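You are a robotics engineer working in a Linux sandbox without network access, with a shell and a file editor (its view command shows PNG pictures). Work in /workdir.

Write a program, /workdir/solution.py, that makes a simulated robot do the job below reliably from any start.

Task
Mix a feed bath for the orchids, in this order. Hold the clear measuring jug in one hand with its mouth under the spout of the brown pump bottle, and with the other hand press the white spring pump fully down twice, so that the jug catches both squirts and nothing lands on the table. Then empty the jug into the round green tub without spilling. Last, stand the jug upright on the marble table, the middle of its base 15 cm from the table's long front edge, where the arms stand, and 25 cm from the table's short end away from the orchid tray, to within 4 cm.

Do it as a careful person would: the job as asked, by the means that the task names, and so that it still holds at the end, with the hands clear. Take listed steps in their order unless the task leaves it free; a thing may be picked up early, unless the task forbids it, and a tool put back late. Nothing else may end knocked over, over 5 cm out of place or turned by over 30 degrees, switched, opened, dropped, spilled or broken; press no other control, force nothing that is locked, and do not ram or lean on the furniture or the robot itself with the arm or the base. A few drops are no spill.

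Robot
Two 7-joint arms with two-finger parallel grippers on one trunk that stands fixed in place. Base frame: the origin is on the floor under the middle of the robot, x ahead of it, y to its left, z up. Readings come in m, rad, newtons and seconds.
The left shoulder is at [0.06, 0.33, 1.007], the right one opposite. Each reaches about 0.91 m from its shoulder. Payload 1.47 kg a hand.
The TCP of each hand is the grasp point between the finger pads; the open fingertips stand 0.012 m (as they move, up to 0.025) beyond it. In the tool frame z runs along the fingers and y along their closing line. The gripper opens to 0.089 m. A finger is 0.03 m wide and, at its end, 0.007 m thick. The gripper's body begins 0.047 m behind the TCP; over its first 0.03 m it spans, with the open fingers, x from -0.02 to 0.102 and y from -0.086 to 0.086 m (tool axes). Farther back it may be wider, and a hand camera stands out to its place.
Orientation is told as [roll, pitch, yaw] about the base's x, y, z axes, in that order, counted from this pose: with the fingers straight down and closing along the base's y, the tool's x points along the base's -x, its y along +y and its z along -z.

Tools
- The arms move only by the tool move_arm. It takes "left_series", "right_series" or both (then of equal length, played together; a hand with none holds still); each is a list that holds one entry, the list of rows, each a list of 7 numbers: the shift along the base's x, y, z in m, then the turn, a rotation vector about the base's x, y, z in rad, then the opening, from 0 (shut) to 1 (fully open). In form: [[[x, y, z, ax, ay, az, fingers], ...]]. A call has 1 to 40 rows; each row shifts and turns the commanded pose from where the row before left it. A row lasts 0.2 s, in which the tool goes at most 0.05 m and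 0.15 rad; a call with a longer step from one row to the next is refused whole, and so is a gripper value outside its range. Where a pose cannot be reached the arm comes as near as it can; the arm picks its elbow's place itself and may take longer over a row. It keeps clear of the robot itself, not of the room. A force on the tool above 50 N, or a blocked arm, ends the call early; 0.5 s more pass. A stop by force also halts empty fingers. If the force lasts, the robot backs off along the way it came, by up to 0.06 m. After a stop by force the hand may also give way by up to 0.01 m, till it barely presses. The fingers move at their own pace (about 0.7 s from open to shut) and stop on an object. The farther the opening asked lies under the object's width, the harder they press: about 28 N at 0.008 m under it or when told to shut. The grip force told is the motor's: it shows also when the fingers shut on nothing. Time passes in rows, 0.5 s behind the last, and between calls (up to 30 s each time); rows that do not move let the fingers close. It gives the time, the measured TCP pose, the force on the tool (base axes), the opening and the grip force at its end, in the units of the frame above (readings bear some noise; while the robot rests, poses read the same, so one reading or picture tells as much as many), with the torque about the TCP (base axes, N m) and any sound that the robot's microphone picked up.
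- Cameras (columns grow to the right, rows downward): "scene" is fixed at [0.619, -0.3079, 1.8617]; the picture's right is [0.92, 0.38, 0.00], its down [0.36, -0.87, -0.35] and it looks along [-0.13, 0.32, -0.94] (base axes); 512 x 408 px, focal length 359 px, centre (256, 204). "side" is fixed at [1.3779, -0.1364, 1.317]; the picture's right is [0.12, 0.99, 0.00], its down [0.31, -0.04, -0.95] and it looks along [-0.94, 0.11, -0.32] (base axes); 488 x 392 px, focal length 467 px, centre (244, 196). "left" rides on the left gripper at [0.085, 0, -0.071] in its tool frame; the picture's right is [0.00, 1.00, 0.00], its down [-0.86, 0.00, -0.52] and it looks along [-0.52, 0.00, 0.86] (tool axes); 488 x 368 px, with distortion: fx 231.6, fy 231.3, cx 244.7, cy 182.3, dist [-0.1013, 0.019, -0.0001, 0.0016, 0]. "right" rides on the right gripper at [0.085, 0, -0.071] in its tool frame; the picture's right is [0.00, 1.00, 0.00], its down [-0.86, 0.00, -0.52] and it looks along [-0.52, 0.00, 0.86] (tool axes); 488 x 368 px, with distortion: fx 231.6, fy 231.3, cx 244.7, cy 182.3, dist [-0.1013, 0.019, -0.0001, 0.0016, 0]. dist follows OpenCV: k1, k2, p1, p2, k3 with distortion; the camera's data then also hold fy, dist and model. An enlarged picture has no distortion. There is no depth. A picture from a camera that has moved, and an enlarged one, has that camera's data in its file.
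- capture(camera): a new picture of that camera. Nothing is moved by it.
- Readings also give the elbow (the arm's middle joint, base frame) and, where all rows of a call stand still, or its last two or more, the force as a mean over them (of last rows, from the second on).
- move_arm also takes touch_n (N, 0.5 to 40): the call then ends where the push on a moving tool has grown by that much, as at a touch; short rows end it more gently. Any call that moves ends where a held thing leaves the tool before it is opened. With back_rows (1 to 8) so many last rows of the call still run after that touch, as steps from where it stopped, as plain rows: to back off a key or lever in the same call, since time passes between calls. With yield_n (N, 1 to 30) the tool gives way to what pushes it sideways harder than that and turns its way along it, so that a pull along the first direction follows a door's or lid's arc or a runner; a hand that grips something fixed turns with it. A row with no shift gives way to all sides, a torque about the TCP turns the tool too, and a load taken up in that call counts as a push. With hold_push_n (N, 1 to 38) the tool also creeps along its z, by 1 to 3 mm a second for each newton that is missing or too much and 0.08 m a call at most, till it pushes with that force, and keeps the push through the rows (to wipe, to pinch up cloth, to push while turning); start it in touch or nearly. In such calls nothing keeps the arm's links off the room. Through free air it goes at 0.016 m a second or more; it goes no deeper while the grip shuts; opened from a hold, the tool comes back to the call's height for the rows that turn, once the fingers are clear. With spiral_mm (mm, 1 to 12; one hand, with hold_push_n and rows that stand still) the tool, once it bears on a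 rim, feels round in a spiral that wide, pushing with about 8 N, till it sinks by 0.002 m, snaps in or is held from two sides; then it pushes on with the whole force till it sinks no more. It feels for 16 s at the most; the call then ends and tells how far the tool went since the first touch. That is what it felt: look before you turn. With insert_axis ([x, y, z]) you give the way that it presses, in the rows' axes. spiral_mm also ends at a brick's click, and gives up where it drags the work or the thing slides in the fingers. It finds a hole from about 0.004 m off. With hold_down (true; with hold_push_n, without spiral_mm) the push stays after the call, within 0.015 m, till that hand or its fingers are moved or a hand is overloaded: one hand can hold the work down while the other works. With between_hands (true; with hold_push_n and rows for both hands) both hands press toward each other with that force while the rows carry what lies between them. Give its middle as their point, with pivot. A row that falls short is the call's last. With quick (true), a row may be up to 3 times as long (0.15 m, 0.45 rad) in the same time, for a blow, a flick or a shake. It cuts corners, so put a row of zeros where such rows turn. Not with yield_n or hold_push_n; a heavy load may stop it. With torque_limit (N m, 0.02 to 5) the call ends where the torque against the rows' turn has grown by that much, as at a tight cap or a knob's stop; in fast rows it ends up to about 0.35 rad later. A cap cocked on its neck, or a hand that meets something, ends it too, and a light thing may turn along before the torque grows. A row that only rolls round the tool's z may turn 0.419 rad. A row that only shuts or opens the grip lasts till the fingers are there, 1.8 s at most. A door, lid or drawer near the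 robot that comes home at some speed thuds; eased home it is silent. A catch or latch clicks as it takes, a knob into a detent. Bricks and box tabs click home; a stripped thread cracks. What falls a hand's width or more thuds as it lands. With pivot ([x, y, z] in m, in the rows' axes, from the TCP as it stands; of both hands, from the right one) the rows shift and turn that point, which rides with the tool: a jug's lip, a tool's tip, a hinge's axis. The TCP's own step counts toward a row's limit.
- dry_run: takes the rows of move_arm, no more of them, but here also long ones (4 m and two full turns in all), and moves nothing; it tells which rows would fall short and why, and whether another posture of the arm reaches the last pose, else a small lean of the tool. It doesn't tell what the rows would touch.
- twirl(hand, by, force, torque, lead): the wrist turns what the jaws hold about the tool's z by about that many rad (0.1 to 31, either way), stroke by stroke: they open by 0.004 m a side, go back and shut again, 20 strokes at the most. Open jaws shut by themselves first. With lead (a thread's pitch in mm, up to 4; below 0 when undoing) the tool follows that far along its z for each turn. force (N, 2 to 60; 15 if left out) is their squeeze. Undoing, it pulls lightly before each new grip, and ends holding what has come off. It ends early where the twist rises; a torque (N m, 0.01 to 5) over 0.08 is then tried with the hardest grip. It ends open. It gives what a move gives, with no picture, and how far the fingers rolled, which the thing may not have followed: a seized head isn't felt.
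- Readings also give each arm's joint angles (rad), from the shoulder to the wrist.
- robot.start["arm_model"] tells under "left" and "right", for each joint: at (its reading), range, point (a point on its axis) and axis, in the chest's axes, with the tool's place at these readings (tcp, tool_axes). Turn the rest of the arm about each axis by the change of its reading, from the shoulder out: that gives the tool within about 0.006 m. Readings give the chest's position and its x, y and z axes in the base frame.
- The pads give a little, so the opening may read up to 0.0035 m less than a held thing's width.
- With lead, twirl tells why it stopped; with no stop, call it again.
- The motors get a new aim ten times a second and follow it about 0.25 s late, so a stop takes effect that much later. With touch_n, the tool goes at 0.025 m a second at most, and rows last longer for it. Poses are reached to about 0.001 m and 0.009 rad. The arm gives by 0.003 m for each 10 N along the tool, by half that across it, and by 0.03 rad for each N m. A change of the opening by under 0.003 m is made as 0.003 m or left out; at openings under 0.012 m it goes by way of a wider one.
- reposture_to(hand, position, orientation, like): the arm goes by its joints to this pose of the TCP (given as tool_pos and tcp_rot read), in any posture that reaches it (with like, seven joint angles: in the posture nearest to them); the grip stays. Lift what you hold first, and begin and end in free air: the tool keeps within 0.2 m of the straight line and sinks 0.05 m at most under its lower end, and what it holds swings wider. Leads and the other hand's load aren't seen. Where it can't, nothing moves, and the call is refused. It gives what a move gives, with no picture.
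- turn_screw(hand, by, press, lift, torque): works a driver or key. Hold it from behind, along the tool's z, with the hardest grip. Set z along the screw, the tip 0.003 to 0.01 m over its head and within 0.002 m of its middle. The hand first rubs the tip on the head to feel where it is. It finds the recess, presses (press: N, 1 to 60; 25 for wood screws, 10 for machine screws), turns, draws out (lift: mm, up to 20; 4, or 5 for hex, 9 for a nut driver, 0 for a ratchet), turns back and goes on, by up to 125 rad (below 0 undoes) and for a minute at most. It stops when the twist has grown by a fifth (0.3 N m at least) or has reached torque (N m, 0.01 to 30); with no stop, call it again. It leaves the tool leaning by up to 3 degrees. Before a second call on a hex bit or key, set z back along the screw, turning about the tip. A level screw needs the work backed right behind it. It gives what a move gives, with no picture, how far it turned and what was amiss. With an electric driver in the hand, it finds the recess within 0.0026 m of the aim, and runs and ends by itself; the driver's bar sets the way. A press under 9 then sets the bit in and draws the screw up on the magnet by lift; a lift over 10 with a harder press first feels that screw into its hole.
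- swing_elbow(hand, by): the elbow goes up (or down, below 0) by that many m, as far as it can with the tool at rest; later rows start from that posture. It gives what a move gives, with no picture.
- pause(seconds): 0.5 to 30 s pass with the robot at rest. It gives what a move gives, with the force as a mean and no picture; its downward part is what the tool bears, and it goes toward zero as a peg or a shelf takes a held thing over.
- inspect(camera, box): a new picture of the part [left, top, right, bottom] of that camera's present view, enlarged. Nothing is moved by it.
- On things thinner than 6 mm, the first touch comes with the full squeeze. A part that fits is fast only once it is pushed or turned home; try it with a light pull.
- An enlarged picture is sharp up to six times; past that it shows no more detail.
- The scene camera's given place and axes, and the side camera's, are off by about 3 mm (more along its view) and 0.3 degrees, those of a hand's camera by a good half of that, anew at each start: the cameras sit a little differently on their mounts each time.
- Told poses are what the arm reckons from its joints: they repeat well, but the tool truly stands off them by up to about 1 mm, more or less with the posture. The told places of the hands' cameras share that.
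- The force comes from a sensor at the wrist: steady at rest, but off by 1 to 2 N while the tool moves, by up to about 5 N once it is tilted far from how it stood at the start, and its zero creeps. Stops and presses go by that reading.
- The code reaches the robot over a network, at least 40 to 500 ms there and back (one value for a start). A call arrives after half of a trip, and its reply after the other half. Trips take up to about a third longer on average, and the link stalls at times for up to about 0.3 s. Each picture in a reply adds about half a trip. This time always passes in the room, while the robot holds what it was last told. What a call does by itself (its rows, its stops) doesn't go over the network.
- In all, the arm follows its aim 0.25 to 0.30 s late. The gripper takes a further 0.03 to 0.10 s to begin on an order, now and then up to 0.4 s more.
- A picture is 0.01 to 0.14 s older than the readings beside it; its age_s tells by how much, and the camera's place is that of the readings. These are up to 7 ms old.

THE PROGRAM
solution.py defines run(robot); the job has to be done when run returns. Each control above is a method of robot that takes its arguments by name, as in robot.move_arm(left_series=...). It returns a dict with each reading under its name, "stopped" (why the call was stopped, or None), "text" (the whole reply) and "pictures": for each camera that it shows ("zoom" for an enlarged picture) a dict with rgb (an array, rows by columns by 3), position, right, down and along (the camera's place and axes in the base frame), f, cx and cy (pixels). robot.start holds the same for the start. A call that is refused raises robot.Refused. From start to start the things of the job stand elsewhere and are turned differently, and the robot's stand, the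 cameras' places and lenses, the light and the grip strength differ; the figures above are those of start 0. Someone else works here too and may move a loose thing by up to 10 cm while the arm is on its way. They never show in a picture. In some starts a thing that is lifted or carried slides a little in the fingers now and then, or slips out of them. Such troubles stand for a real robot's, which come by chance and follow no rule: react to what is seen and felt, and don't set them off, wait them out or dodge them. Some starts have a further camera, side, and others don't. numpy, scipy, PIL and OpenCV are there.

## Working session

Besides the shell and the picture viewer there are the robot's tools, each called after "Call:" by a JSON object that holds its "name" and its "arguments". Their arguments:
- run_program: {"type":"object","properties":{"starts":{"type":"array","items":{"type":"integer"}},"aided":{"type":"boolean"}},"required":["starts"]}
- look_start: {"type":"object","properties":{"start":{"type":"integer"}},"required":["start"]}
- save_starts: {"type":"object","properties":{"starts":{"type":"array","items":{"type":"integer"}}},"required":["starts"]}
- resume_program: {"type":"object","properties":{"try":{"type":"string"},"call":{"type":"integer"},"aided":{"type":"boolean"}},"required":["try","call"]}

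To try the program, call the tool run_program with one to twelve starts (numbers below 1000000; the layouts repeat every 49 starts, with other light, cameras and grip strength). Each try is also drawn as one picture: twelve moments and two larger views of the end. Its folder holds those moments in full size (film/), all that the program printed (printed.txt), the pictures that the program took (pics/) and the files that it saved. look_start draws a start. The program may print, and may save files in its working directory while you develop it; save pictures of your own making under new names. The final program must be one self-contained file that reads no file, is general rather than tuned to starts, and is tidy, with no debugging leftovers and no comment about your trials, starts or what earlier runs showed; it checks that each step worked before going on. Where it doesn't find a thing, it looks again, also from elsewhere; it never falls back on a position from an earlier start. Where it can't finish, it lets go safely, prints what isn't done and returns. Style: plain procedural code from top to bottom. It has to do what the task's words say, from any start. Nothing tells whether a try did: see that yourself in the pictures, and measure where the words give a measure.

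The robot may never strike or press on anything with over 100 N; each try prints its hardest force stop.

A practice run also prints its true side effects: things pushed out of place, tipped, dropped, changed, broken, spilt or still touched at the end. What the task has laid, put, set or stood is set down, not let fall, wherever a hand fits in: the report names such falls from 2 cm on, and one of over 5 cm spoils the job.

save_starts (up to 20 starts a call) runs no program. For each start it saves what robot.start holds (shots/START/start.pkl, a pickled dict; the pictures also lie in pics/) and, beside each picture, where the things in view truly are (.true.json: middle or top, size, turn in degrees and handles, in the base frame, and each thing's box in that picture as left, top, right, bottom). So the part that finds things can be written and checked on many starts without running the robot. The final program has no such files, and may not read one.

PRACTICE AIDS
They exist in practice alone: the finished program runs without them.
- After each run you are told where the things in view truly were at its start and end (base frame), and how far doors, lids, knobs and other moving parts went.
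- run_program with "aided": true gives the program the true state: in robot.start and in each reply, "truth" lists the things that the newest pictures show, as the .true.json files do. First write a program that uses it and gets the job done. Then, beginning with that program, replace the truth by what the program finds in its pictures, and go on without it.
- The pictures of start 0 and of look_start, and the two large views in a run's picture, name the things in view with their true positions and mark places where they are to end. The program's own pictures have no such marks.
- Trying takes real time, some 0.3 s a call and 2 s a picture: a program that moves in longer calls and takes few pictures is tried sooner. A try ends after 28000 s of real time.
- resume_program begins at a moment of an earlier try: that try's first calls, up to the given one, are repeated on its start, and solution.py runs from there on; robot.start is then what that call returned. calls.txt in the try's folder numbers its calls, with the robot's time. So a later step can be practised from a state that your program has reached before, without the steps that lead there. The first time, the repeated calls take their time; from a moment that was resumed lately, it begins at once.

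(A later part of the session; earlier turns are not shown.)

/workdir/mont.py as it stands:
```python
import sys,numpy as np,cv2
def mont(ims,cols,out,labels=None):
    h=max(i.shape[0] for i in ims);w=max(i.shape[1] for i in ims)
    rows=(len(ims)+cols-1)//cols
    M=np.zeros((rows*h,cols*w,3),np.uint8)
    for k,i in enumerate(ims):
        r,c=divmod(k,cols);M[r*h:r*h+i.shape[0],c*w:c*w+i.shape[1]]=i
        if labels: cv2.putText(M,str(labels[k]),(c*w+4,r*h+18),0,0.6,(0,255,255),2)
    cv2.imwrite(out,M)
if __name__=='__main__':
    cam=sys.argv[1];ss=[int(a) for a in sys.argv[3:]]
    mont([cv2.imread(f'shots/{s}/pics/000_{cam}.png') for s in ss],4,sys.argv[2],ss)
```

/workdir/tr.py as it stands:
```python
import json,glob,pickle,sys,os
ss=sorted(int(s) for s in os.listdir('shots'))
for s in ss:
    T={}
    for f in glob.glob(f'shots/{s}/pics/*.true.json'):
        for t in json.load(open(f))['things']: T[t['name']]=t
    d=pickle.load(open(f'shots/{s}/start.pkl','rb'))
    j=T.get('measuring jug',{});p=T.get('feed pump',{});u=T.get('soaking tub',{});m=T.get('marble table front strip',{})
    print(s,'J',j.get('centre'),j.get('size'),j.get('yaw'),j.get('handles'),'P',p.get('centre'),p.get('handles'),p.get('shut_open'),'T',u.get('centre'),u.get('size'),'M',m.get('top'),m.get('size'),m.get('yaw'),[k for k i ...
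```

```bash
cd /workdir; python3 tr.py | tail -20 | cut -c1-260; python3 mont.py side v/m2.png 1 2 3 4 5 6 7 8 9 10 11 12;  python3 mont.py right v/m3.png 1 2 3 4 5 6 7 8 9 10 11 12
```

```text
40 J [0.572, -0.208, 0.852] [0.173, 0.12, 0.145] -155.0 [[0.499, -0.242, 0.86]] P [0.715, -0.05, 0.974] [[0.73, -0.05, 0.985]] [0.0, 0.013] T [0.633, 0.3, 0.831] [0.204, 0.199, 0.103] M [0.615, 0.14, 0.78] [1.24, 0.25] -90.0 [] 4 [0.0001, 0.0001, 1.0069]
41 J [0.558, -0.363, 0.852] [0.173, 0.12, 0.145] -81.0 [[0.57, -0.442, 0.86]] P [0.615, -0.15, 0.974] [[0.63, -0.15, 0.985]] [0.0, 0.013] T [0.511, 0.152, 0.831] [0.204, 0.199, 0.103] M [0.515, 0.04, 0.78] [1.24, 0.25] -90.0 [] 4 [0.0002, -0.0001, 1.007]
42 J [0.625, -0.231, 0.852] [0.173, 0.12, 0.145] -170.0 [[0.545, -0.244, 0.86]] P [0.715, -0.05, 0.974] [[0.73, -0.05, 0.985]] [0.0, 0.013] T [0.619, 0.298, 0.831] [0.204, 0.199, 0.103] M [0.615, 0.14, 0.78] [1.24, 0.25] -90.0 [] 4 [-0.0001, 0.0, 1.007]
43 J [0.581, -0.192, 0.852] [0.173, 0.12, 0.145] 13.0 [[0.659, -0.173, 0.86]] P [0.715, -0.05, 0.974] [[0.73, -0.05, 0.985]] [0.0, 0.013] T [0.595, 0.491, 0.831] [0.204, 0.199, 0.103] M [0.615, 0.14, 0.78] [1.24, 0.25] -90.0 [] 4 [0.0002, 0.0002, 1.0071]
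44 J [0.581, -0.347, 0.852] [0.173, 0.12, 0.145] -83.0 [[0.59, -0.426, 0.86]] P [0.665, -0.1, 0.974] [[0.68, -0.1, 0.985]] [0.0, 0.013] T [0.537, 0.182, 0.831] [0.204, 0.199, 0.103] M [0.565, 0.09, 0.78] [1.24, 0.25] -90.0 [] 4 [-0.0001, 0.0, 1.0069]
45 J [0.545, -0.214, 0.852] [0.173, 0.12, 0.145] -4.0 [[0.625, -0.219, 0.86]] P [0.715, -0.15, 0.974] [[0.73, -0.15, 0.985]] [0.0, 0.013] T [0.611, 0.126, 0.831] [0.204, 0.199, 0.103] M [0.615, 0.04, 0.78] [1.24, 0.25] -90.0 [] 4 [-0.0, 0.0001, 1.007]
46 J [0.511, -0.124, 0.852] [0.173, 0.12, 0.145] 151.0 [[0.441, -0.085, 0.86]] P [0.665, -0.1, 0.974] [[0.68, -0.1, 0.985]] [0.0, 0.013] T [0.551, 0.341, 0.831] [0.204, 0.199, 0.103] M [0.565, 0.09, 0.78] [1.24, 0.25] -90.0 [] 4 [0.0001, 0.0002, 1.0069]
47 J [0.557, -0.205, 0.852] [0.173, 0.12, 0.145] -159.0 [[0.482, -0.234, 0.86]] P [0.665, -0.05, 0.974] [[0.68, -0.05, 0.985]] [0.0, 0.013] T [0.597, 0.457, 0.831] [0.204, 0.199, 0.103] M [0.565, 0.14, 0.78] [1.24, 0.25] -90.0 [] 4 [0.0, 0.0, 1.0071]
48 J [0.473, -0.27, 0.852] [0.173, 0.12, 0.145] -20.0 [[0.548, -0.298, 0.86]] P [0.615, -0.1, 0.974] [[0.63, -0.1, 0.985]] [0.0, 0.013] T [0.522, 0.122, 0.831] [0.204, 0.199, 0.103] M [0.515, 0.09, 0.78] [1.24, 0.25] -90.0 [] 4 [0.0001, -0.0001, 1.0069]
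49 J [0.714, -0.021, 0.852] [0.173, 0.12, 0.145] 179.0 [[0.634, -0.02, 0.86]] P [0.715, -0.15, 0.974] [[0.73, -0.15, 0.985]] [0.0, 0.013] T [0.628, 0.274, 0.831] [0.204, 0.199, 0.103] M [0.615, 0.04, 0.78] [1.24, 0.25] -90.0 [] 4 [-0.0001, -0.0002, 1.0072]
50 J [0.54, -0.037, 0.852] [0.173, 0.12, 0.145] -74.0 [[0.562, -0.115, 0.86]] P [0.665, -0.1, 0.974] [[0.68, -0.1, 0.985]] [0.0, 0.013] T [0.576, 0.241, 0.831] [0.204, 0.199, 0.103] M [0.565, 0.09, 0.78] [1.24, 0.25] -90.0 [] 4 [-0.0001, 0.0001, 1.007]
51 J [0.448, -0.183, 0.852] [0.173, 0.12, 0.145] 116.0 [[0.412, -0.111, 0.86]] P [0.615, -0.05, 0.974] [[0.63, -0.05, 0.985]] [0.0, 0.013] T [0.503, 0.297, 0.831] [0.204, 0.199, 0.103] M [0.515, 0.14, 0.78] [1.24, 0.25] -90.0 [] 4 [-0.0, -0.0, 1.0069]
52 J [0.682, -0.26, 0.852] [0.173, 0.12, 0.145] -22.0 [[0.756, -0.29, 0.86]] P [0.665, -0.1, 0.974] [[0.68, -0.1, 0.985]] [0.0, 0.013] T [0.59, 0.28, 0.831] [0.204, 0.199, 0.103] M [0.565, 0.09, 0.78] [1.24, 0.25] -90.0 [] 4 [0.0, 0.0001, 1.0069]
53 J [0.515, -0.241, 0.852] [0.173, 0.12, 0.145] -120.0 [[0.475, -0.311, 0.86]] P [0.665, -0.05, 0.974] [[0.68, -0.05, 0.985]] [0.0, 0.013] T [0.584, 0.225, 0.831] [0.204, 0.199, 0.103] M [0.565, 0.14, 0.78] [1.24, 0.25] -90.0 [] 4 [-0.0001, 0.0, 1.0069]
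54 J [0.536, -0.27, 0.852] [0.173, 0.12, 0.145] -46.0 [[0.592, -0.327, 0.86]] P [0.615, -0.05, 0.974] [[0.63, -0.05, 0.985]] [0.0, 0.013] T [0.548, 0.393, 0.831] [0.204, 0.199, 0.103] M [0.515, 0.14, 0.78] [1.24, 0.25] -90.0 [] 4 [0.0001, 0.0001, 1.0071]
55 J [0.463, -0.153, 0.852] [0.173, 0.12, 0.145] -43.0 [[0.521, -0.208, 0.86]] P [0.615, -0.05, 0.974] [[0.63, -0.05, 0.985]] [0.0, 0.013] T [0.505, 0.418, 0.831] [0.204, 0.199, 0.103] M [0.515, 0.14, 0.78] [1.24, 0.25] -90.0 [] 4 [0.0, -0.0, 1.007]
56 J [0.569, -0.258, 0.852] [0.173, 0.12, 0.145] -38.0 [[0.633, -0.308, 0.86]] P [0.665, -0.1, 0.974] [[0.68, -0.1, 0.985]] [0.0, 0.013] T [0.582, 0.128, 0.831] [0.204, 0.199, 0.103] M [0.565, 0.09, 0.78] [1.24, 0.25] -90.0 [] 4 [0.0, -0.0001, 1.0071]
57 J [0.495, -0.231, 0.852] [0.173, 0.12, 0.145] 176.0 [[0.415, -0.225, 0.86]] P [0.665, -0.15, 0.974] [[0.68, -0.15, 0.985]] [0.0, 0.013] T [0.586, 0.057, 0.831] [0.204, 0.199, 0.103] M [0.565, 0.04, 0.78] [1.24, 0.25] -90.0 [] 4 [-0.0001, -0.0, 1.0071]
58 J [0.505, -0.123, 0.852] [0.173, 0.12, 0.145] 40.0 [[0.567, -0.071, 0.86]] P [0.665, -0.05, 0.974] [[0.68, -0.05, 0.985]] [0.0, 0.013] T [0.591, 0.37, 0.831] [0.204, 0.199, 0.103] M [0.565, 0.14, 0.78] [1.24, 0.25] -90.0 [] 4 [-0.0, 0.0001, 1.0069]
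59 J [0.557, -0.122, 0.852] [0.173, 0.12, 0.145] -92.0 [[0.555, -0.202, 0.86]] P [0.715, -0.1, 0.974] [[0.73, -0.1, 0.985]] [0.0, 0.013] T [0.686, 0.425, 0.831] [0.204, 0.199, 0.103] M [0.615, 0.09, 0.78] [1.24, 0.25] -90.0 [] 4 [0.0001, -0.0002, 1.007]
```

View /workdir/v/m2.png

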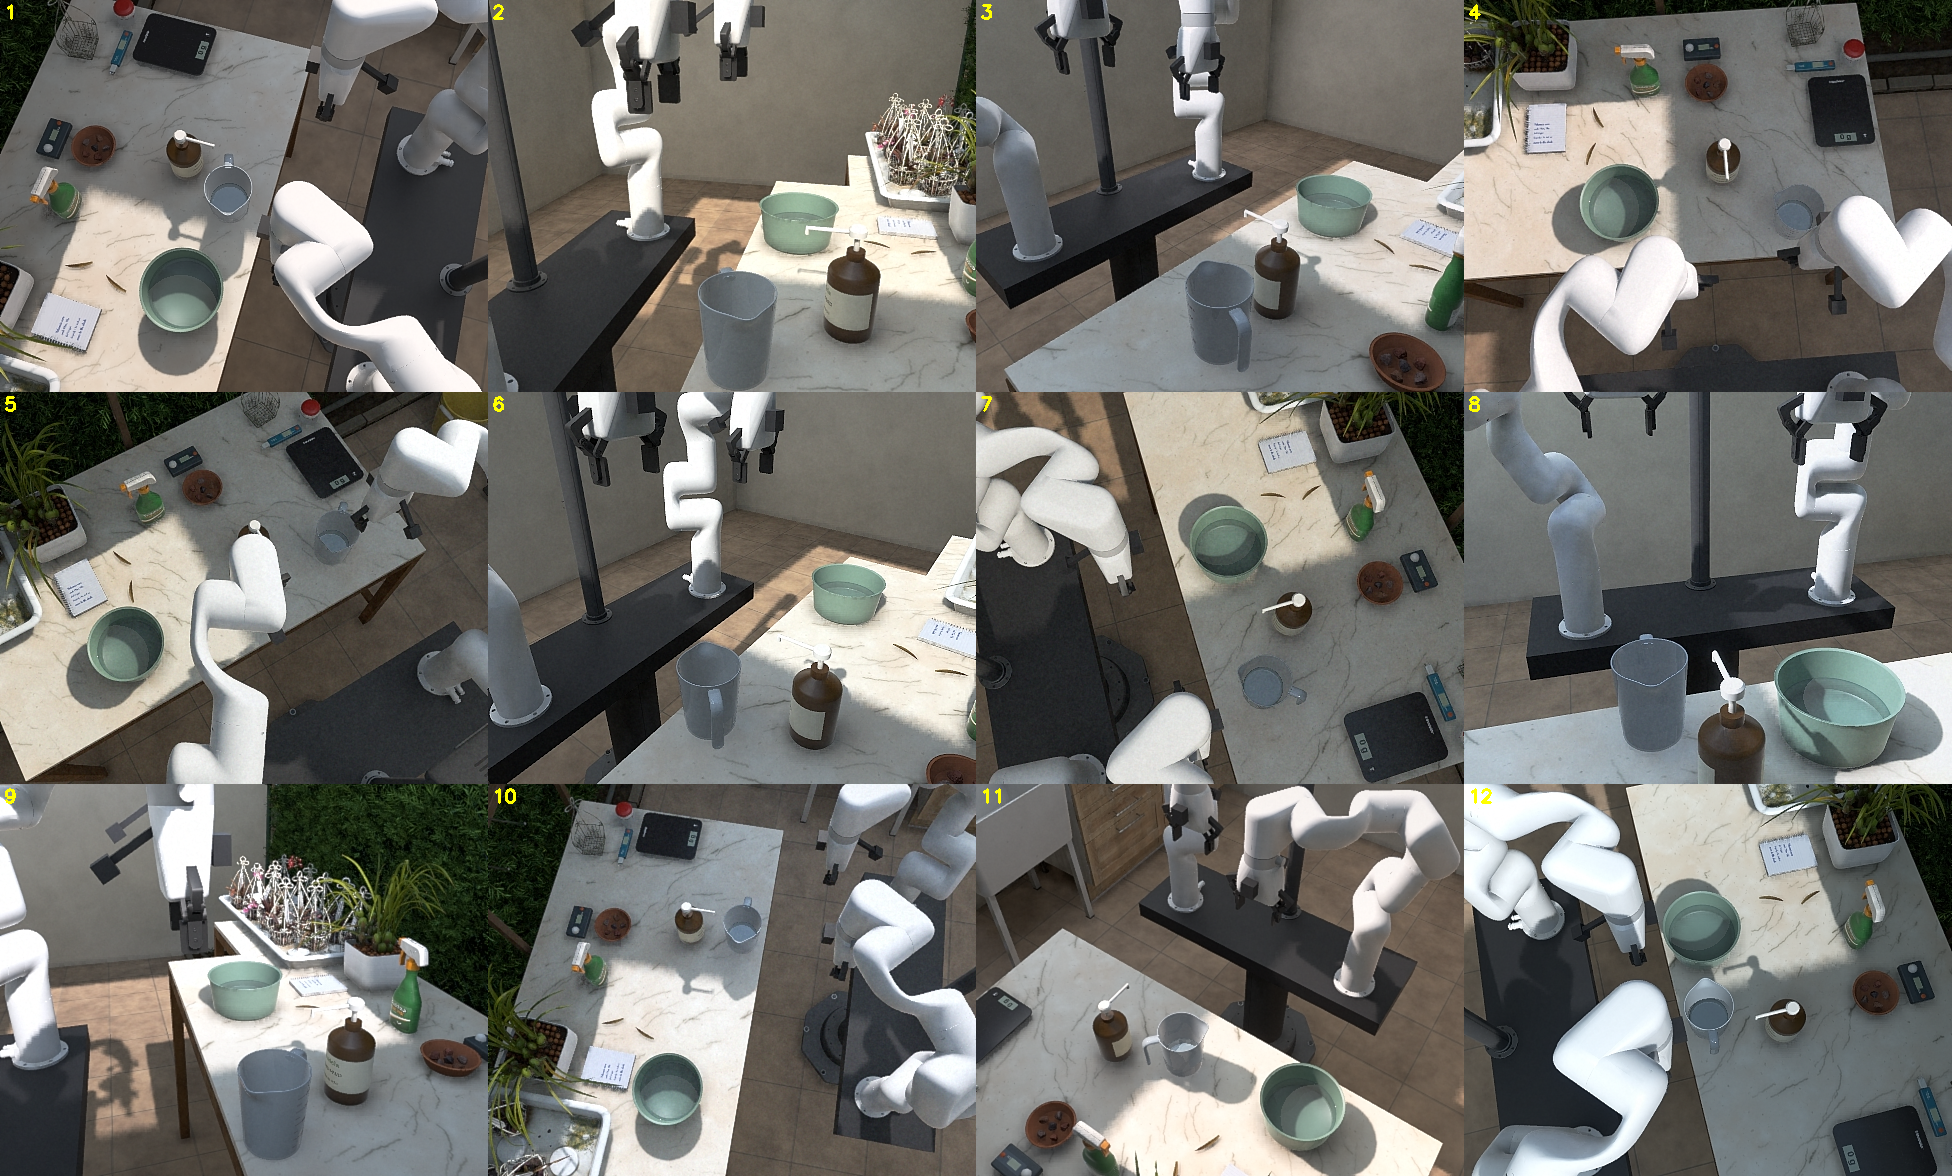

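View /workdir/v/m3.png

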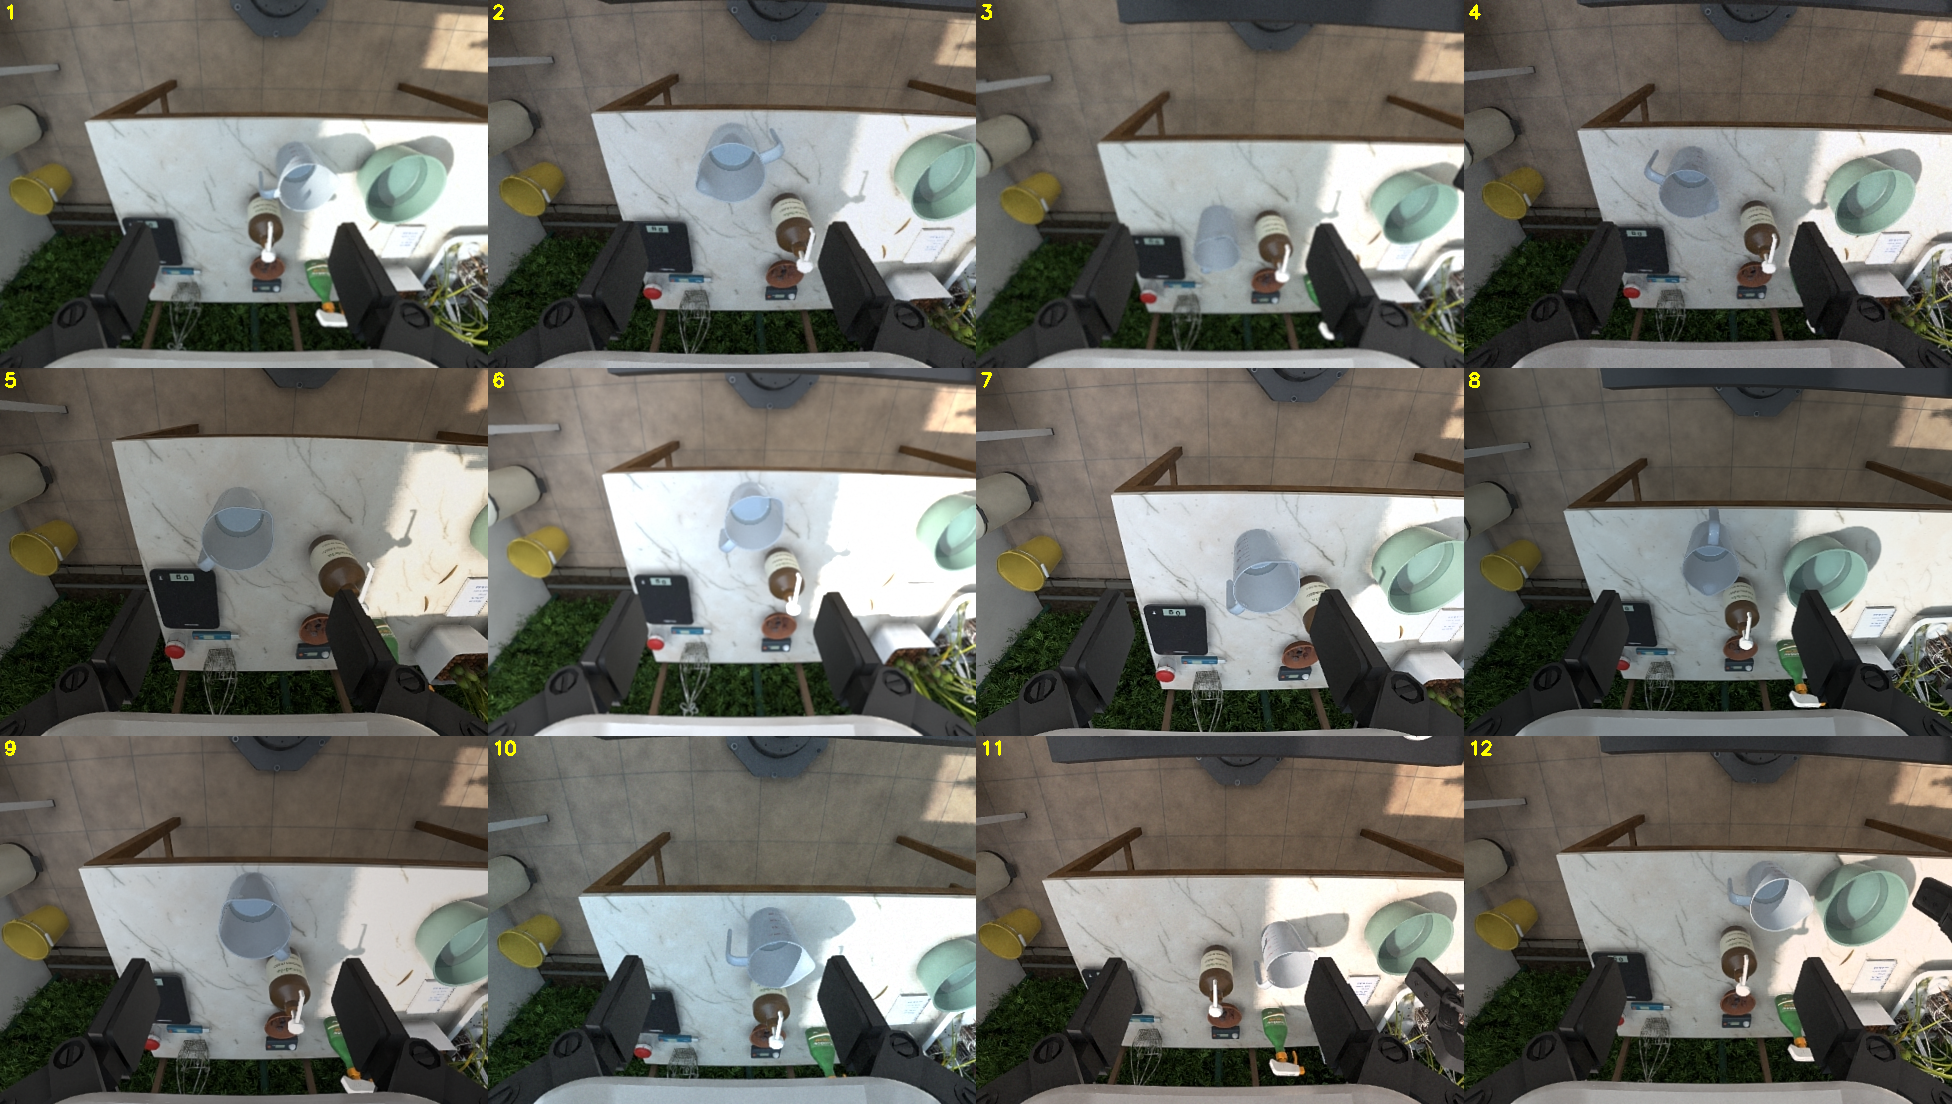

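```bash
cd /workdir; grep -h -o '{"name": "orchid feed bottle"[^}]*}' shots/5/pics/*.true.json shots/36/pics/*.true.json; cat > solution.py <<'E'
import numpy as np, pickle, time
def run(robot):
    s=robot.start
    print([a for a in dir(robot) if not a.startswith('_')])
    print(s['truth'])
    out={}
    def proj(p,X):
        d=np.array(X)-p['position']; z=d@p['along']
        return np.array([p['cx']+p['f']*(d@p['right'])/z,p['cy']+p['f']*(d@p['down'])/z]),z
    T=s['truth']
    if isinstance(T,dict): T=T.get('things',T)
    T={t['name']:t for t in T}
    for cam in ('side','scene','right','left'):
        p=s['pictures'][cam]
        for n,X,r in (('jug',T['measuring jug']['centre'],0.12),('pump',np.array(T['feed pump']['centre'])-[0,0,0.07],0.14)):
            c,z=proj(p,X); h=p['f']*r/z
            box=[int(max(0,c[0]-h)),int(max(0,c[1]-h)),int(min(p['rgb'].shape[1],c[0]+h)),int(min(p['rgb'].shape[0],c[1]+h))]
            try:
                r_=robot.inspect(camera=cam,box=box)
                z=r_['pictures']['zoom']; out[cam,n]=z
                print(cam,n,box,{k:(v.shape if k=='rgb' else v) for k,v in z.items()},r_['time'])
            except robot.Refused as e: print('refused',cam,n,e)
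    print(r_['text'])
    t=time.time()
    r=robot.move_arm(right_series=[[[0.01,0,0,0,0,0,1]]*3])
    print(time.time()-t, r['text'], list(r['pictures']), list(r))
    r=robot.dry_run(right_series=[[[0.3,0,0,0,0,0,1],[0.3,0,0,0,0,0,1]]])
    print(r)
    r=robot.capture(camera='right'); print(r['text'],list(r['pictures']))
    pickle.dump(out,open('zooms.pkl','wb'))
E
```

```text
{"name": "orchid feed bottle", "centre": [0.63, -0.05, 0.861], "size": [0.09, 0.09, 0.162], "yaw": -90.0, "tilt": 0, "foot_top_z": [0.78, 0.942], "box": [152, 176, 200, 236]}
{"name": "orchid feed bottle", "centre": [0.63, -0.05, 0.861], "size": [0.09, 0.09, 0.162], "yaw": -90.0, "tilt": 0, "foot_top_z": [0.78, 0.942], "box": [307, 166, 366, 231]}
{"name": "orchid feed bottle", "centre": [0.63, -0.05, 0.861], "size": [0.09, 0.09, 0.162], "yaw": -90.0, "tilt": 0, "foot_top_z": [0.78, 0.942], "box": [231, 275, 265, 313]}
{"name": "orchid feed bottle", "centre": [0.63, -0.05, 0.861], "size": [0.09, 0.09, 0.162], "yaw": -90.0, "tilt": 0, "foot_top_z": [0.78, 0.942], "box": [238, 132, 270, 148]}
{"name": "orchid feed bottle", "centre": [0.63, -0.05, 0.861], "size": [0.09, 0.09, 0.162], "yaw": -90.0, "tilt": 0, "foot_top_z": [0.78, 0.942], "box": [179, 214, 225, 289]}
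{"name": "orchid feed bottle", "centre": [0.63, -0.05, 0.861], "size": [0.09, 0.09, 0.162], "yaw": -90.0, "tilt": 0, "foot_top_z": [0.78, 0.942], "box": [282, 184, 326, 242]}
{"name": "orchid feed bottle", "centre": [0.63, -0.05, 0.861], "size": [0.09, 0.09, 0.162], "yaw": -90.0, "tilt": 0, "foot_top_z": [0.78, 0.942], "box": [211, 127, 252, 182]}
{"name": "orchid feed bottle", "centre": [0.63, -0.05, 0.861], "size": [0.09, 0.09, 0.162], "yaw": -90.0, "tilt": 0, "foot_top_z": [0.78, 0.942], "box": [316, 239, 369, 328]}
```

Call:
{"name": "run_program", "arguments": {"starts": [3], "aided": true}}

```text
start 3: the program crashed; ended at 0 s after 1 calls; force stops 0; side effects: none; picture: runs/004_start3/film.png
truly, at the start (base frame, m): measuring jug middle [0.682, -0.261, 0.852], turned -22.0 degrees; feed pump middle [0.665, -0.1, 0.974], slid to -0.0 (shut 0.0, open 0.013); soaking tub middle [0.59, 0.28, 0.831], turned 112.0 degrees; marble table front strip top [0.565, 0.09, 0.78], turned -90.0 degrees
truly, at the end (base frame, m): measuring jug middle [0.682, -0.261, 0.852], turned -22.0 degrees; feed pump middle [0.665, -0.1, 0.974], slid to -0.0 (shut 0.0, open 0.013); soaking tub middle [0.59, 0.28, 0.831], turned 112.0 degrees; marble table front strip top [0.565, 0.09, 0.78], turned -90.0 degrees
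truly, parts that move: feed pump slides from 0 (shut) to 13 (open) mm: -0 at the start, -0 to -0 on the way, -0 at the end
['Refused', 'start']
[{'name': 'measuring jug', 'centre': [0.682, -0.261, 0.852], 'size': [0.173, 0.12, 0.145], 'yaw': -22.0, 'tilt': 0, 'foot_top_z': [0.78, 0.925], 'handles': [[0.756, -0.29, 0.86]]}, {'name': 'feed pump', 'centre': [0.665, -0.1, 0.974], 'handles': [[0.68, -0.1, 0.985]], 'moves': 'slides', 'axis': [0.0, 0.0, -1.0], 'now': -0.0, 'shut_open': [0.0, 0.013]}, {'name': 'soaking tub', 'centre': [0.59, 0.28, 0.831], 'size': [0.204, 0.199, 0.103], 'yaw': 112.0, 'tilt': 0, 'foot_top_z': [0.78, 0.883]}, {'name': 'marble table front strip', 'top': [0.565, 0.09, 0.78], 'size': [1.24, 0.25], 'yaw': -90.0}]
Traceback (most recent call last):
  File "solution.py", line 21, in run
    print(cam,n,box,{k:(v.shape if k=='rgb' else v) for k,v in z.items()},r_['time'])
                                                                          ~~^^^^^^^^
KeyError: 'time'
```

```bash
cd /workdir; sed -i "s/,r_\['time'\])/,list(r_))/" solution.py
```

```text
(no output)
```

Call:
{"name": "run_program", "arguments": {"starts": [3,6], "aided": true}}

```text
start 3: the program ran to its end; ended at 5 s after 11 calls; force stops 0; side effects: none; picture: runs/005_start3/film.png
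truly, at the start (base frame, m): measuring jug middle [0.682, -0.261, 0.852], turned -22.0 degrees; feed pump middle [0.665, -0.1, 0.974], slid to -0.0 (shut 0.0, open 0.013); soaking tub middle [0.59, 0.28, 0.831], turned 112.0 degrees; marble table front strip top [0.565, 0.09, 0.78], turned -90.0 degrees
truly, at the end (base frame, m): measuring jug middle [0.682, -0.261, 0.852], turned -22.0 degrees; feed pump middle [0.665, -0.1, 0.974], slid to -0.0 (shut 0.0, open 0.013); soaking tub middle [0.59, 0.28, 0.831], turned 112.0 degrees; marble table front strip top [0.565, 0.09, 0.78], turned -90.0 degrees
truly, parts that move: feed pump slides from 0 (shut) to 13 (open) mm: -0 at the start, -0 to -0 on the way, -0 at the end
 array([8.551e-01, 2.000e-04, 5.183e-01]), 'along': array([ 0.5183, -0.0015, -0.8551]), 'f': 590.7, 'cx': 431.2, 'cy': -81.1, 'age_s': 0.053, 'rgb': (372, 488, 3)} ['stopped', 'text', '2.55 times; it has an f, cx and cy of its own', 'truth', 'pictures']
2.55 times; it has an f, cx and cy of its own
1.1571545600891113 time: 4.1
left_tool_pos: [0.3174, 0.0427, 1.1466]
left_tcp_rot: [0.0, 0.0, 0.0]
left_ft_force: [0.0, 0.1, 0.0]
left_torque: [-0.01, 0.01, 0.0]
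left_width: 0.0889
left_grasp_force: 0.2
left_joint angles: [0.742, -0.278, 0.08, 1.81, 0.023, 1.607, -2.323]
left_elbow: [0.0351, 0.3471, 1.3029]
right_tool_pos: [0.3372, -0.2432, 1.2476]
right_tcp_rot: [0.002, 0.002, 0.0]
right_ft_force: [-0.1, 0.0, 0.2]
right_torque: [0.0, -0.01, -0.01]
right_width: 0.0889
right_grasp_force: 0.1
right_joint angles: [1.201, -0.541, -0.492, 1.607, -0.271, 2.007, -2.487]
right_elbow: [0.0431, -0.443, 1.2821]
right joints allow a turn about the tool's z of: [6.109, -1.571]
chest position: [-0.0001, -0.0001, 1.007]
chest axes: [[1.0, 0.0, 0.0], [0.0, 1.0, 0.0], [0.0, 0.0, 1.0]] [] ['stopped', 'text', 'time', 'left_tool_pos', 'left_tcp_rot', 'left_ft_force', 'left_torque', 'left_width', 'left_grasp_force', 'left_joint angles', 'left_elbow', 'right_tool_pos', 'right_tcp_rot', 'right_ft_force', 'right_torque', 'right_width', 'right_grasp_force', 'right_joint angles', 'right_elbow', "right joints allow a turn about the tool's z of", 'chest position', 'chest axes', 'truth', 'pictures']
{'stopped': None, 'text': 'right hand would fall short: row 1, 2 (row 1: joint 7 at its end (1 is at the shoulder); short by 0.08 m and 0.0 rad; no clear posture reaches the last pose from here)', 'right hand would fall short': 'row 1, 2 (row 1: joint 7 at its end (1 is at the shoulder); short by 0.08 m and 0.0 rad; no clear posture reaches the last pose from here)', 'truth': [{'name': 'measuring jug', 'centre': [0.682, -0.261, 0.852], 'size': [0.173, 0.12, 0.145], 'yaw': -22.0, 'tilt': 0, 'foot_top_z': [0.78, 0.925], 'handles': [[0.756, -0.29, 0.86]]}, {'name': 'feed pump', 'centre': [0.665, -0.1, 0.974], 'handles': [[0.68, -0.1, 0.985]], 'moves': 'slides', 'axis': [0.0, 0.0, -1.0], 'now': -0.0, 'shut_open': [0.0, 0.013]}, {'name': 'soaking tub', 'centre': [0.59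, 0.28, 0.831], 'size': [0.204, 0.199, 0.103], 'yaw': 112.0, 'tilt': 0, 'foot_top_z': [0.78, 0.883]}, {'name': 'marble table front strip', 'top': [0.565, 0.09, 0.78], 'size': [1.24, 0.25], 'yaw': -90.0}], 'pictures': {}}
taken ['right']

start 6: the program ran to its end; ended at 2 s after 11 calls; force stops 0; side effects: none; picture: runs/005_start6/film.png
truly, at the start (base frame, m): measuring jug middle [0.463, -0.153, 0.852], turned -43.0 degrees; feed pump middle [0.615, -0.05, 0.974], slid to -0.0 (shut 0.0, open 0.013); soaking tub middle [0.505, 0.418, 0.831], turned 142.0 degrees; marble table front strip top [0.515, 0.14, 0.78], turned -90.0 degrees
truly, at the end (base frame, m): measuring jug middle [0.463, -0.153, 0.852], turned -43.0 degrees; feed pump middle [0.615, -0.05, 0.974], slid to -0.0 (shut 0.0, open 0.013); soaking tub middle [0.505, 0.418, 0.831], turned 142.0 degrees; marble table front strip top [0.515, 0.14, 0.78], turned -90.0 degrees
truly, parts that move: feed pump slides from 0 (shut) to 13 (open) mm: -0 at the start, -0 to -0 on the way, -0 at the end
0e-04,  1.0e+00,  1.3e-03]), 'down': array([ 8.557e-01, -6.000e-04,  5.174e-01]), 'along': array([ 0.5174,  0.0012, -0.8557]), 'f': 626.2, 'cx': 460.9, 'cy': 82.7, 'age_s': 0.027, 'rgb': (372, 488, 3)} ['stopped', 'text', '2.70 times; it has an f, cx and cy of its own', 'truth', 'pictures']
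2.70 times; it has an f, cx and cy of its own
1.123180866241455 time: 1.8
left_tool_pos: [0.3757, 0.1112, 1.2197]
left_tcp_rot: [0.0, 0.0, 0.0]
left_ft_force: [0.0, 0.3, 0.0]
left_torque: [-0.04, 0.0, -0.01]
left_width: 0.0889
left_grasp_force: 0.1
left_joint angles: [0.794, -0.192, -0.154, 1.504, -0.031, 1.827, -2.506]
left_elbow: [0.062, 0.3391, 1.305]
right_tool_pos: [0.3737, -0.187, 1.2732]
right_tcp_rot: [0.0, 0.002, -0.002]
right_ft_force: [-0.2, -0.2, 0.2]
right_torque: [0.02, -0.03, -0.01]
right_width: 0.0889
right_grasp_force: 0.0
right_joint angles: [1.34, -0.284, -0.653, 1.333, -0.19, 2.032, -2.519]
right_elbow: [0.081, -0.3781, 1.3]
right joints allow a turn about the tool's z of: [5.76, -1.396]
chest position: [0.0001, -0.0001, 1.007]
chest axes: [[1.0, 0.0, 0.0], [0.0, 1.0, 0.0], [0.0, 0.0, 1.0]] [] ['stopped', 'text', 'time', 'left_tool_pos', 'left_tcp_rot', 'left_ft_force', 'left_torque', 'left_width', 'left_grasp_force', 'left_joint angles', 'left_elbow', 'right_tool_pos', 'right_tcp_rot', 'right_ft_force', 'right_torque', 'right_width', 'right_grasp_force', 'right_joint angles', 'right_elbow', "right joints allow a turn about the tool's z of", 'chest position', 'chest axes', 'truth', 'pictures']
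{'stopped': None, 'text': 'right hand would fall short: row 1, 2 (row 1: the arm is stretched; short by 0.163 m and 0.0 rad; no clear posture reaches the last pose from here)', 'right hand would fall short': 'row 1, 2 (row 1: the arm is stretched; short by 0.163 m and 0.0 rad; no clear posture reaches the last pose from here)', 'truth': [{'name': 'measuring jug', 'centre': [0.463, -0.153, 0.852], 'size': [0.173, 0.12, 0.145], 'yaw': -43.0, 'tilt': 0, 'foot_top_z': [0.78, 0.925], 'handles': [[0.521, -0.208, 0.86]]}, {'name': 'feed pump', 'centre': [0.615, -0.05, 0.974], 'handles': [[0.63, -0.05, 0.985]], 'moves': 'slides', 'axis': [0.0, 0.0, -1.0], 'now': -0.0, 'shut_open': [0.0, 0.013]}, {'name': 'soaking tub', 'centre': [0.505, 0.418, 0.831], 'size': [0.204, 0.199, 0.103], 'yaw': 142.0, 'tilt': 0, 'foot_top_z': [0.78, 0.883]}, {'name': 'marble table front strip', 'top': [0.515, 0.14, 0.78], 'size': [1.24, 0.25], 'yaw': -90.0}], 'pictures': {}}
taken ['right']
```

```bash
cd /workdir; ls -R runs/005_start3; cat runs/005_start3/calls.txt; python3 -c "
import glob,cv2
from mont import mont
f=sorted(glob.glob('runs/005_start3/pics/*zoom*.png'))[:6]+sorted(glob.glob('runs/005_start6/pics/*zoom*.png'))[:6]
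mont([cv2.imread(x) for x in f],4,'v/z.png')"
```

```text
runs/005_start3:
calls.txt
film
film.png
pics
printed.txt
solution.py
zooms.pkl

runs/005_start3/film:
00_0s.png
01_0s.png
02_0s.png
03_0s.png
04_0s.png
05_0s.png
06_5s.png
07_5s.png
08_5s.png
09_5s.png
10_5s.png
11_5s.png

runs/005_start3/pics:
000_left.json
000_left.png
000_right.json
000_right.png
000_scene.json
000_scene.png
000_side.json
000_side.png
001_zoom.json
001_zoom.png
002_zoom.json
002_zoom.png
003_zoom.json
003_zoom.png
004_zoom.json
004_zoom.png
005_zoom.json
005_zoom.png
006_zoom.json
006_zoom.png
007_zoom.json
007_zoom.png
008_zoom.json
008_zoom.png
011_right.json
011_right.png
1 0.1 s inspect
2 0.5 s inspect
3 0.8 s inspect
4 1.2 s inspect
5 1.5 s inspect
6 1.9 s inspect
7 2.2 s inspect
8 2.6 s inspect
9 4.1 s move_arm
10 4.3 s dry_run
11 4.6 s capture
```

View /workdir/v/z.png

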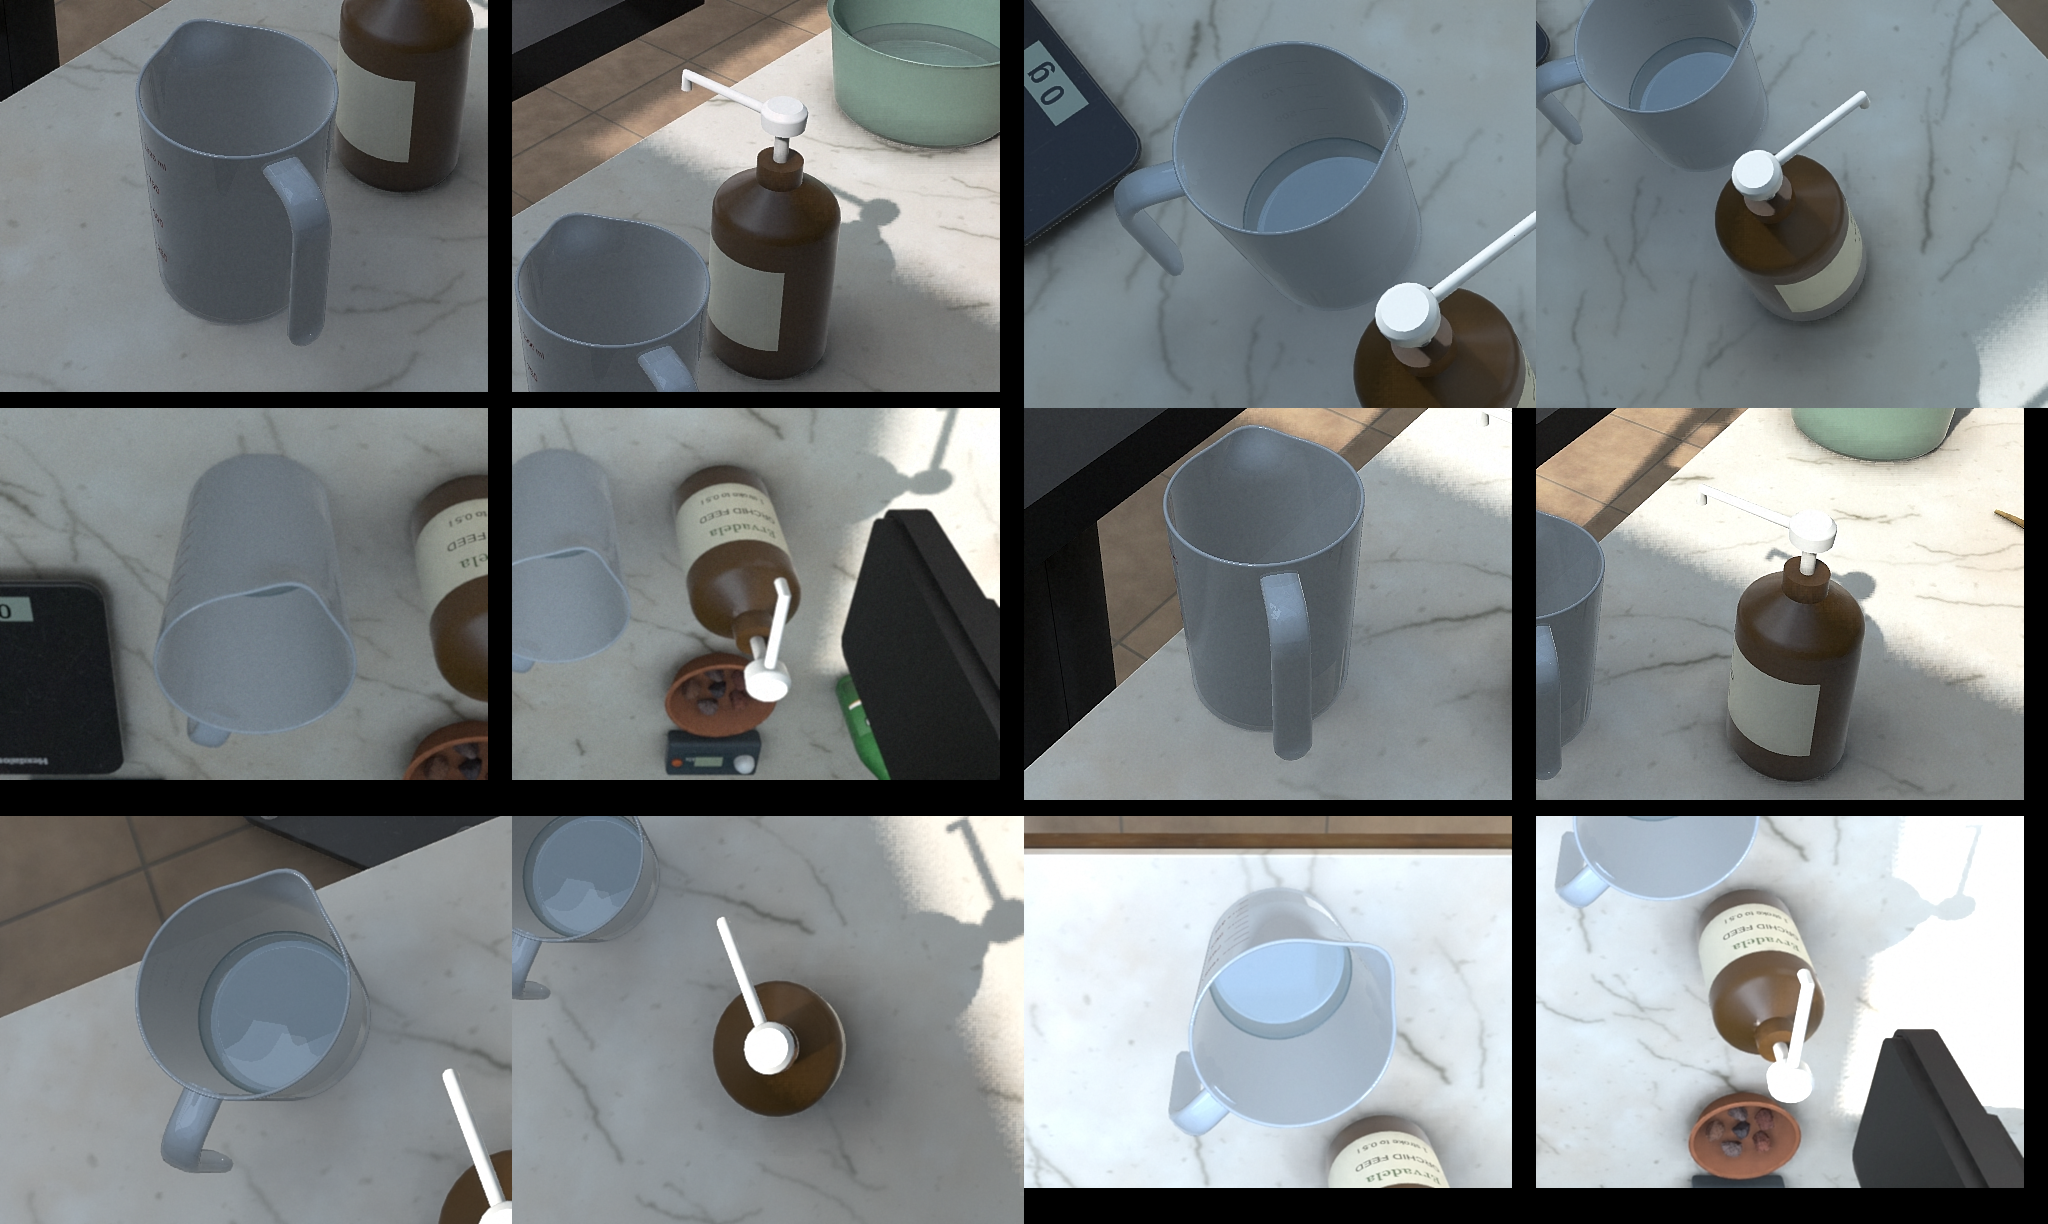

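```bash
cd /workdir; cat > dev.py <<'E'
import json,cv2,numpy as np,pickle,glob,os
def loadpic(path):
    p=json.load(open(path.replace('.png','.json')))
    for k in('position','right','down','along','dist'):
        if k in p:p[k]=np.array(p[k],float)
    p['rgb']=cv2.imread(path)[:,:,::-1].copy();return p
def proj(p,X):
    d=np.asarray(X,float)-p['position'];z=d@p['along'];x=d@p['right']/z;y=d@p['down']/z
    if 'dist' in p:
        k1,k2,p1,p2,k3=p['dist'];r=x*x+y*y;g=1+k1*r+k2*r*r
        x,y=x*g+2*p1*x*y+p2*(r+2*x*x),y*g+p1*(r+2*y*y)+2*p2*x*y
    return np.stack([p['cx']+p['f']*x,p['cy']+p.get('fy',p['f'])*y],-1)
def ray(p,u,v):
    d=p['along']+p['right']*(u-p['cx'])/p['f']+p['down']*(v-p['cy'])/p['f'];return d/np.linalg.norm(d)
def tri(obs):
    A=np.zeros((3,3));b=np.zeros(3)
    for p,u,v in obs:
        d=ray(p,u,v);M=np.eye(3)-np.outer(d,d);A+=M;b+=M@p['position']
    return np.linalg.solve(A,b)
def draw(p,curves,s=1,col=(0,0,255),im=None):
    if im is None: im=cv2.resize(p['rgb'][:,:,::-1],None,fx=s,fy=s,interpolation=cv2.INTER_CUBIC)
    for c in curves:
        cv2.polylines(im,[np.int32((proj(p,c)*s-0.5)*16)],False,col,1,cv2.LINE_AA,4)
    return im
E
python3 -c "
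from dev import *
P=lambda s,n:loadpic(f'runs/005_start{s}/pics/00{n}_zoom.png')
print('nozzle top',tri([(P(3,2),685-512,71),(P(3,4),1863-1536,94),(P(3,6),782-512,578-408)]))
print('nozzle end',tri([(P(3,2),686-512,90),(P(3,4),1865-1536,107)]))
print('head top',tri([(P(3,2),785-512,106),(P(3,4),1756-1536,174),(P(3,6),768-512,684-408)]))
print('lip',tri([(P(3,1),190,20),(P(3,3),1405-1024,92),(P(3,5),290,584-408)]))
print('handle end',tri([(P(3,1),307,343),(P(3,3),1178-1024,273)]))
print('handle root',tri([(P(3,1),281,163),(P(3,3),1176-1024,178)]))
print('6 lip',tri([(P(6,1),1252-1024,427-408),(P(6,3),295,871-816),(P(6,5),1390-1024,951-816)]))
print('6 head',tri([(P(6,2),1813-1536,521-408),(P(6,4),768-512,1048-816),(P(6,6),1791-1536,1086-816)]))
print('6 nozzle',tri([(P(6,2),1704-1536,485-408),(P(6,4),722-512,919-816),(P(6,6),1805-1536,970-816)]))
"
```

```text
nozzle top [ 0.58937316 -0.10146613  0.9750759 ]
nozzle end [ 0.59390393 -0.10036197  0.96410156]
head top [ 0.67844277 -0.10059673  0.98524482]
lip [ 0.60033343 -0.23240314  0.92923881]
handle end [ 0.75362475 -0.28839703  0.80747443]
handle root [ 0.72219652 -0.2779653   0.91807201]
6 lip [ 0.40234956 -0.09417587  0.92380398]
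6 head [ 0.63053807 -0.05174488  0.98337778]
6 nozzle [ 0.54304414 -0.05015485  0.97167937]
```

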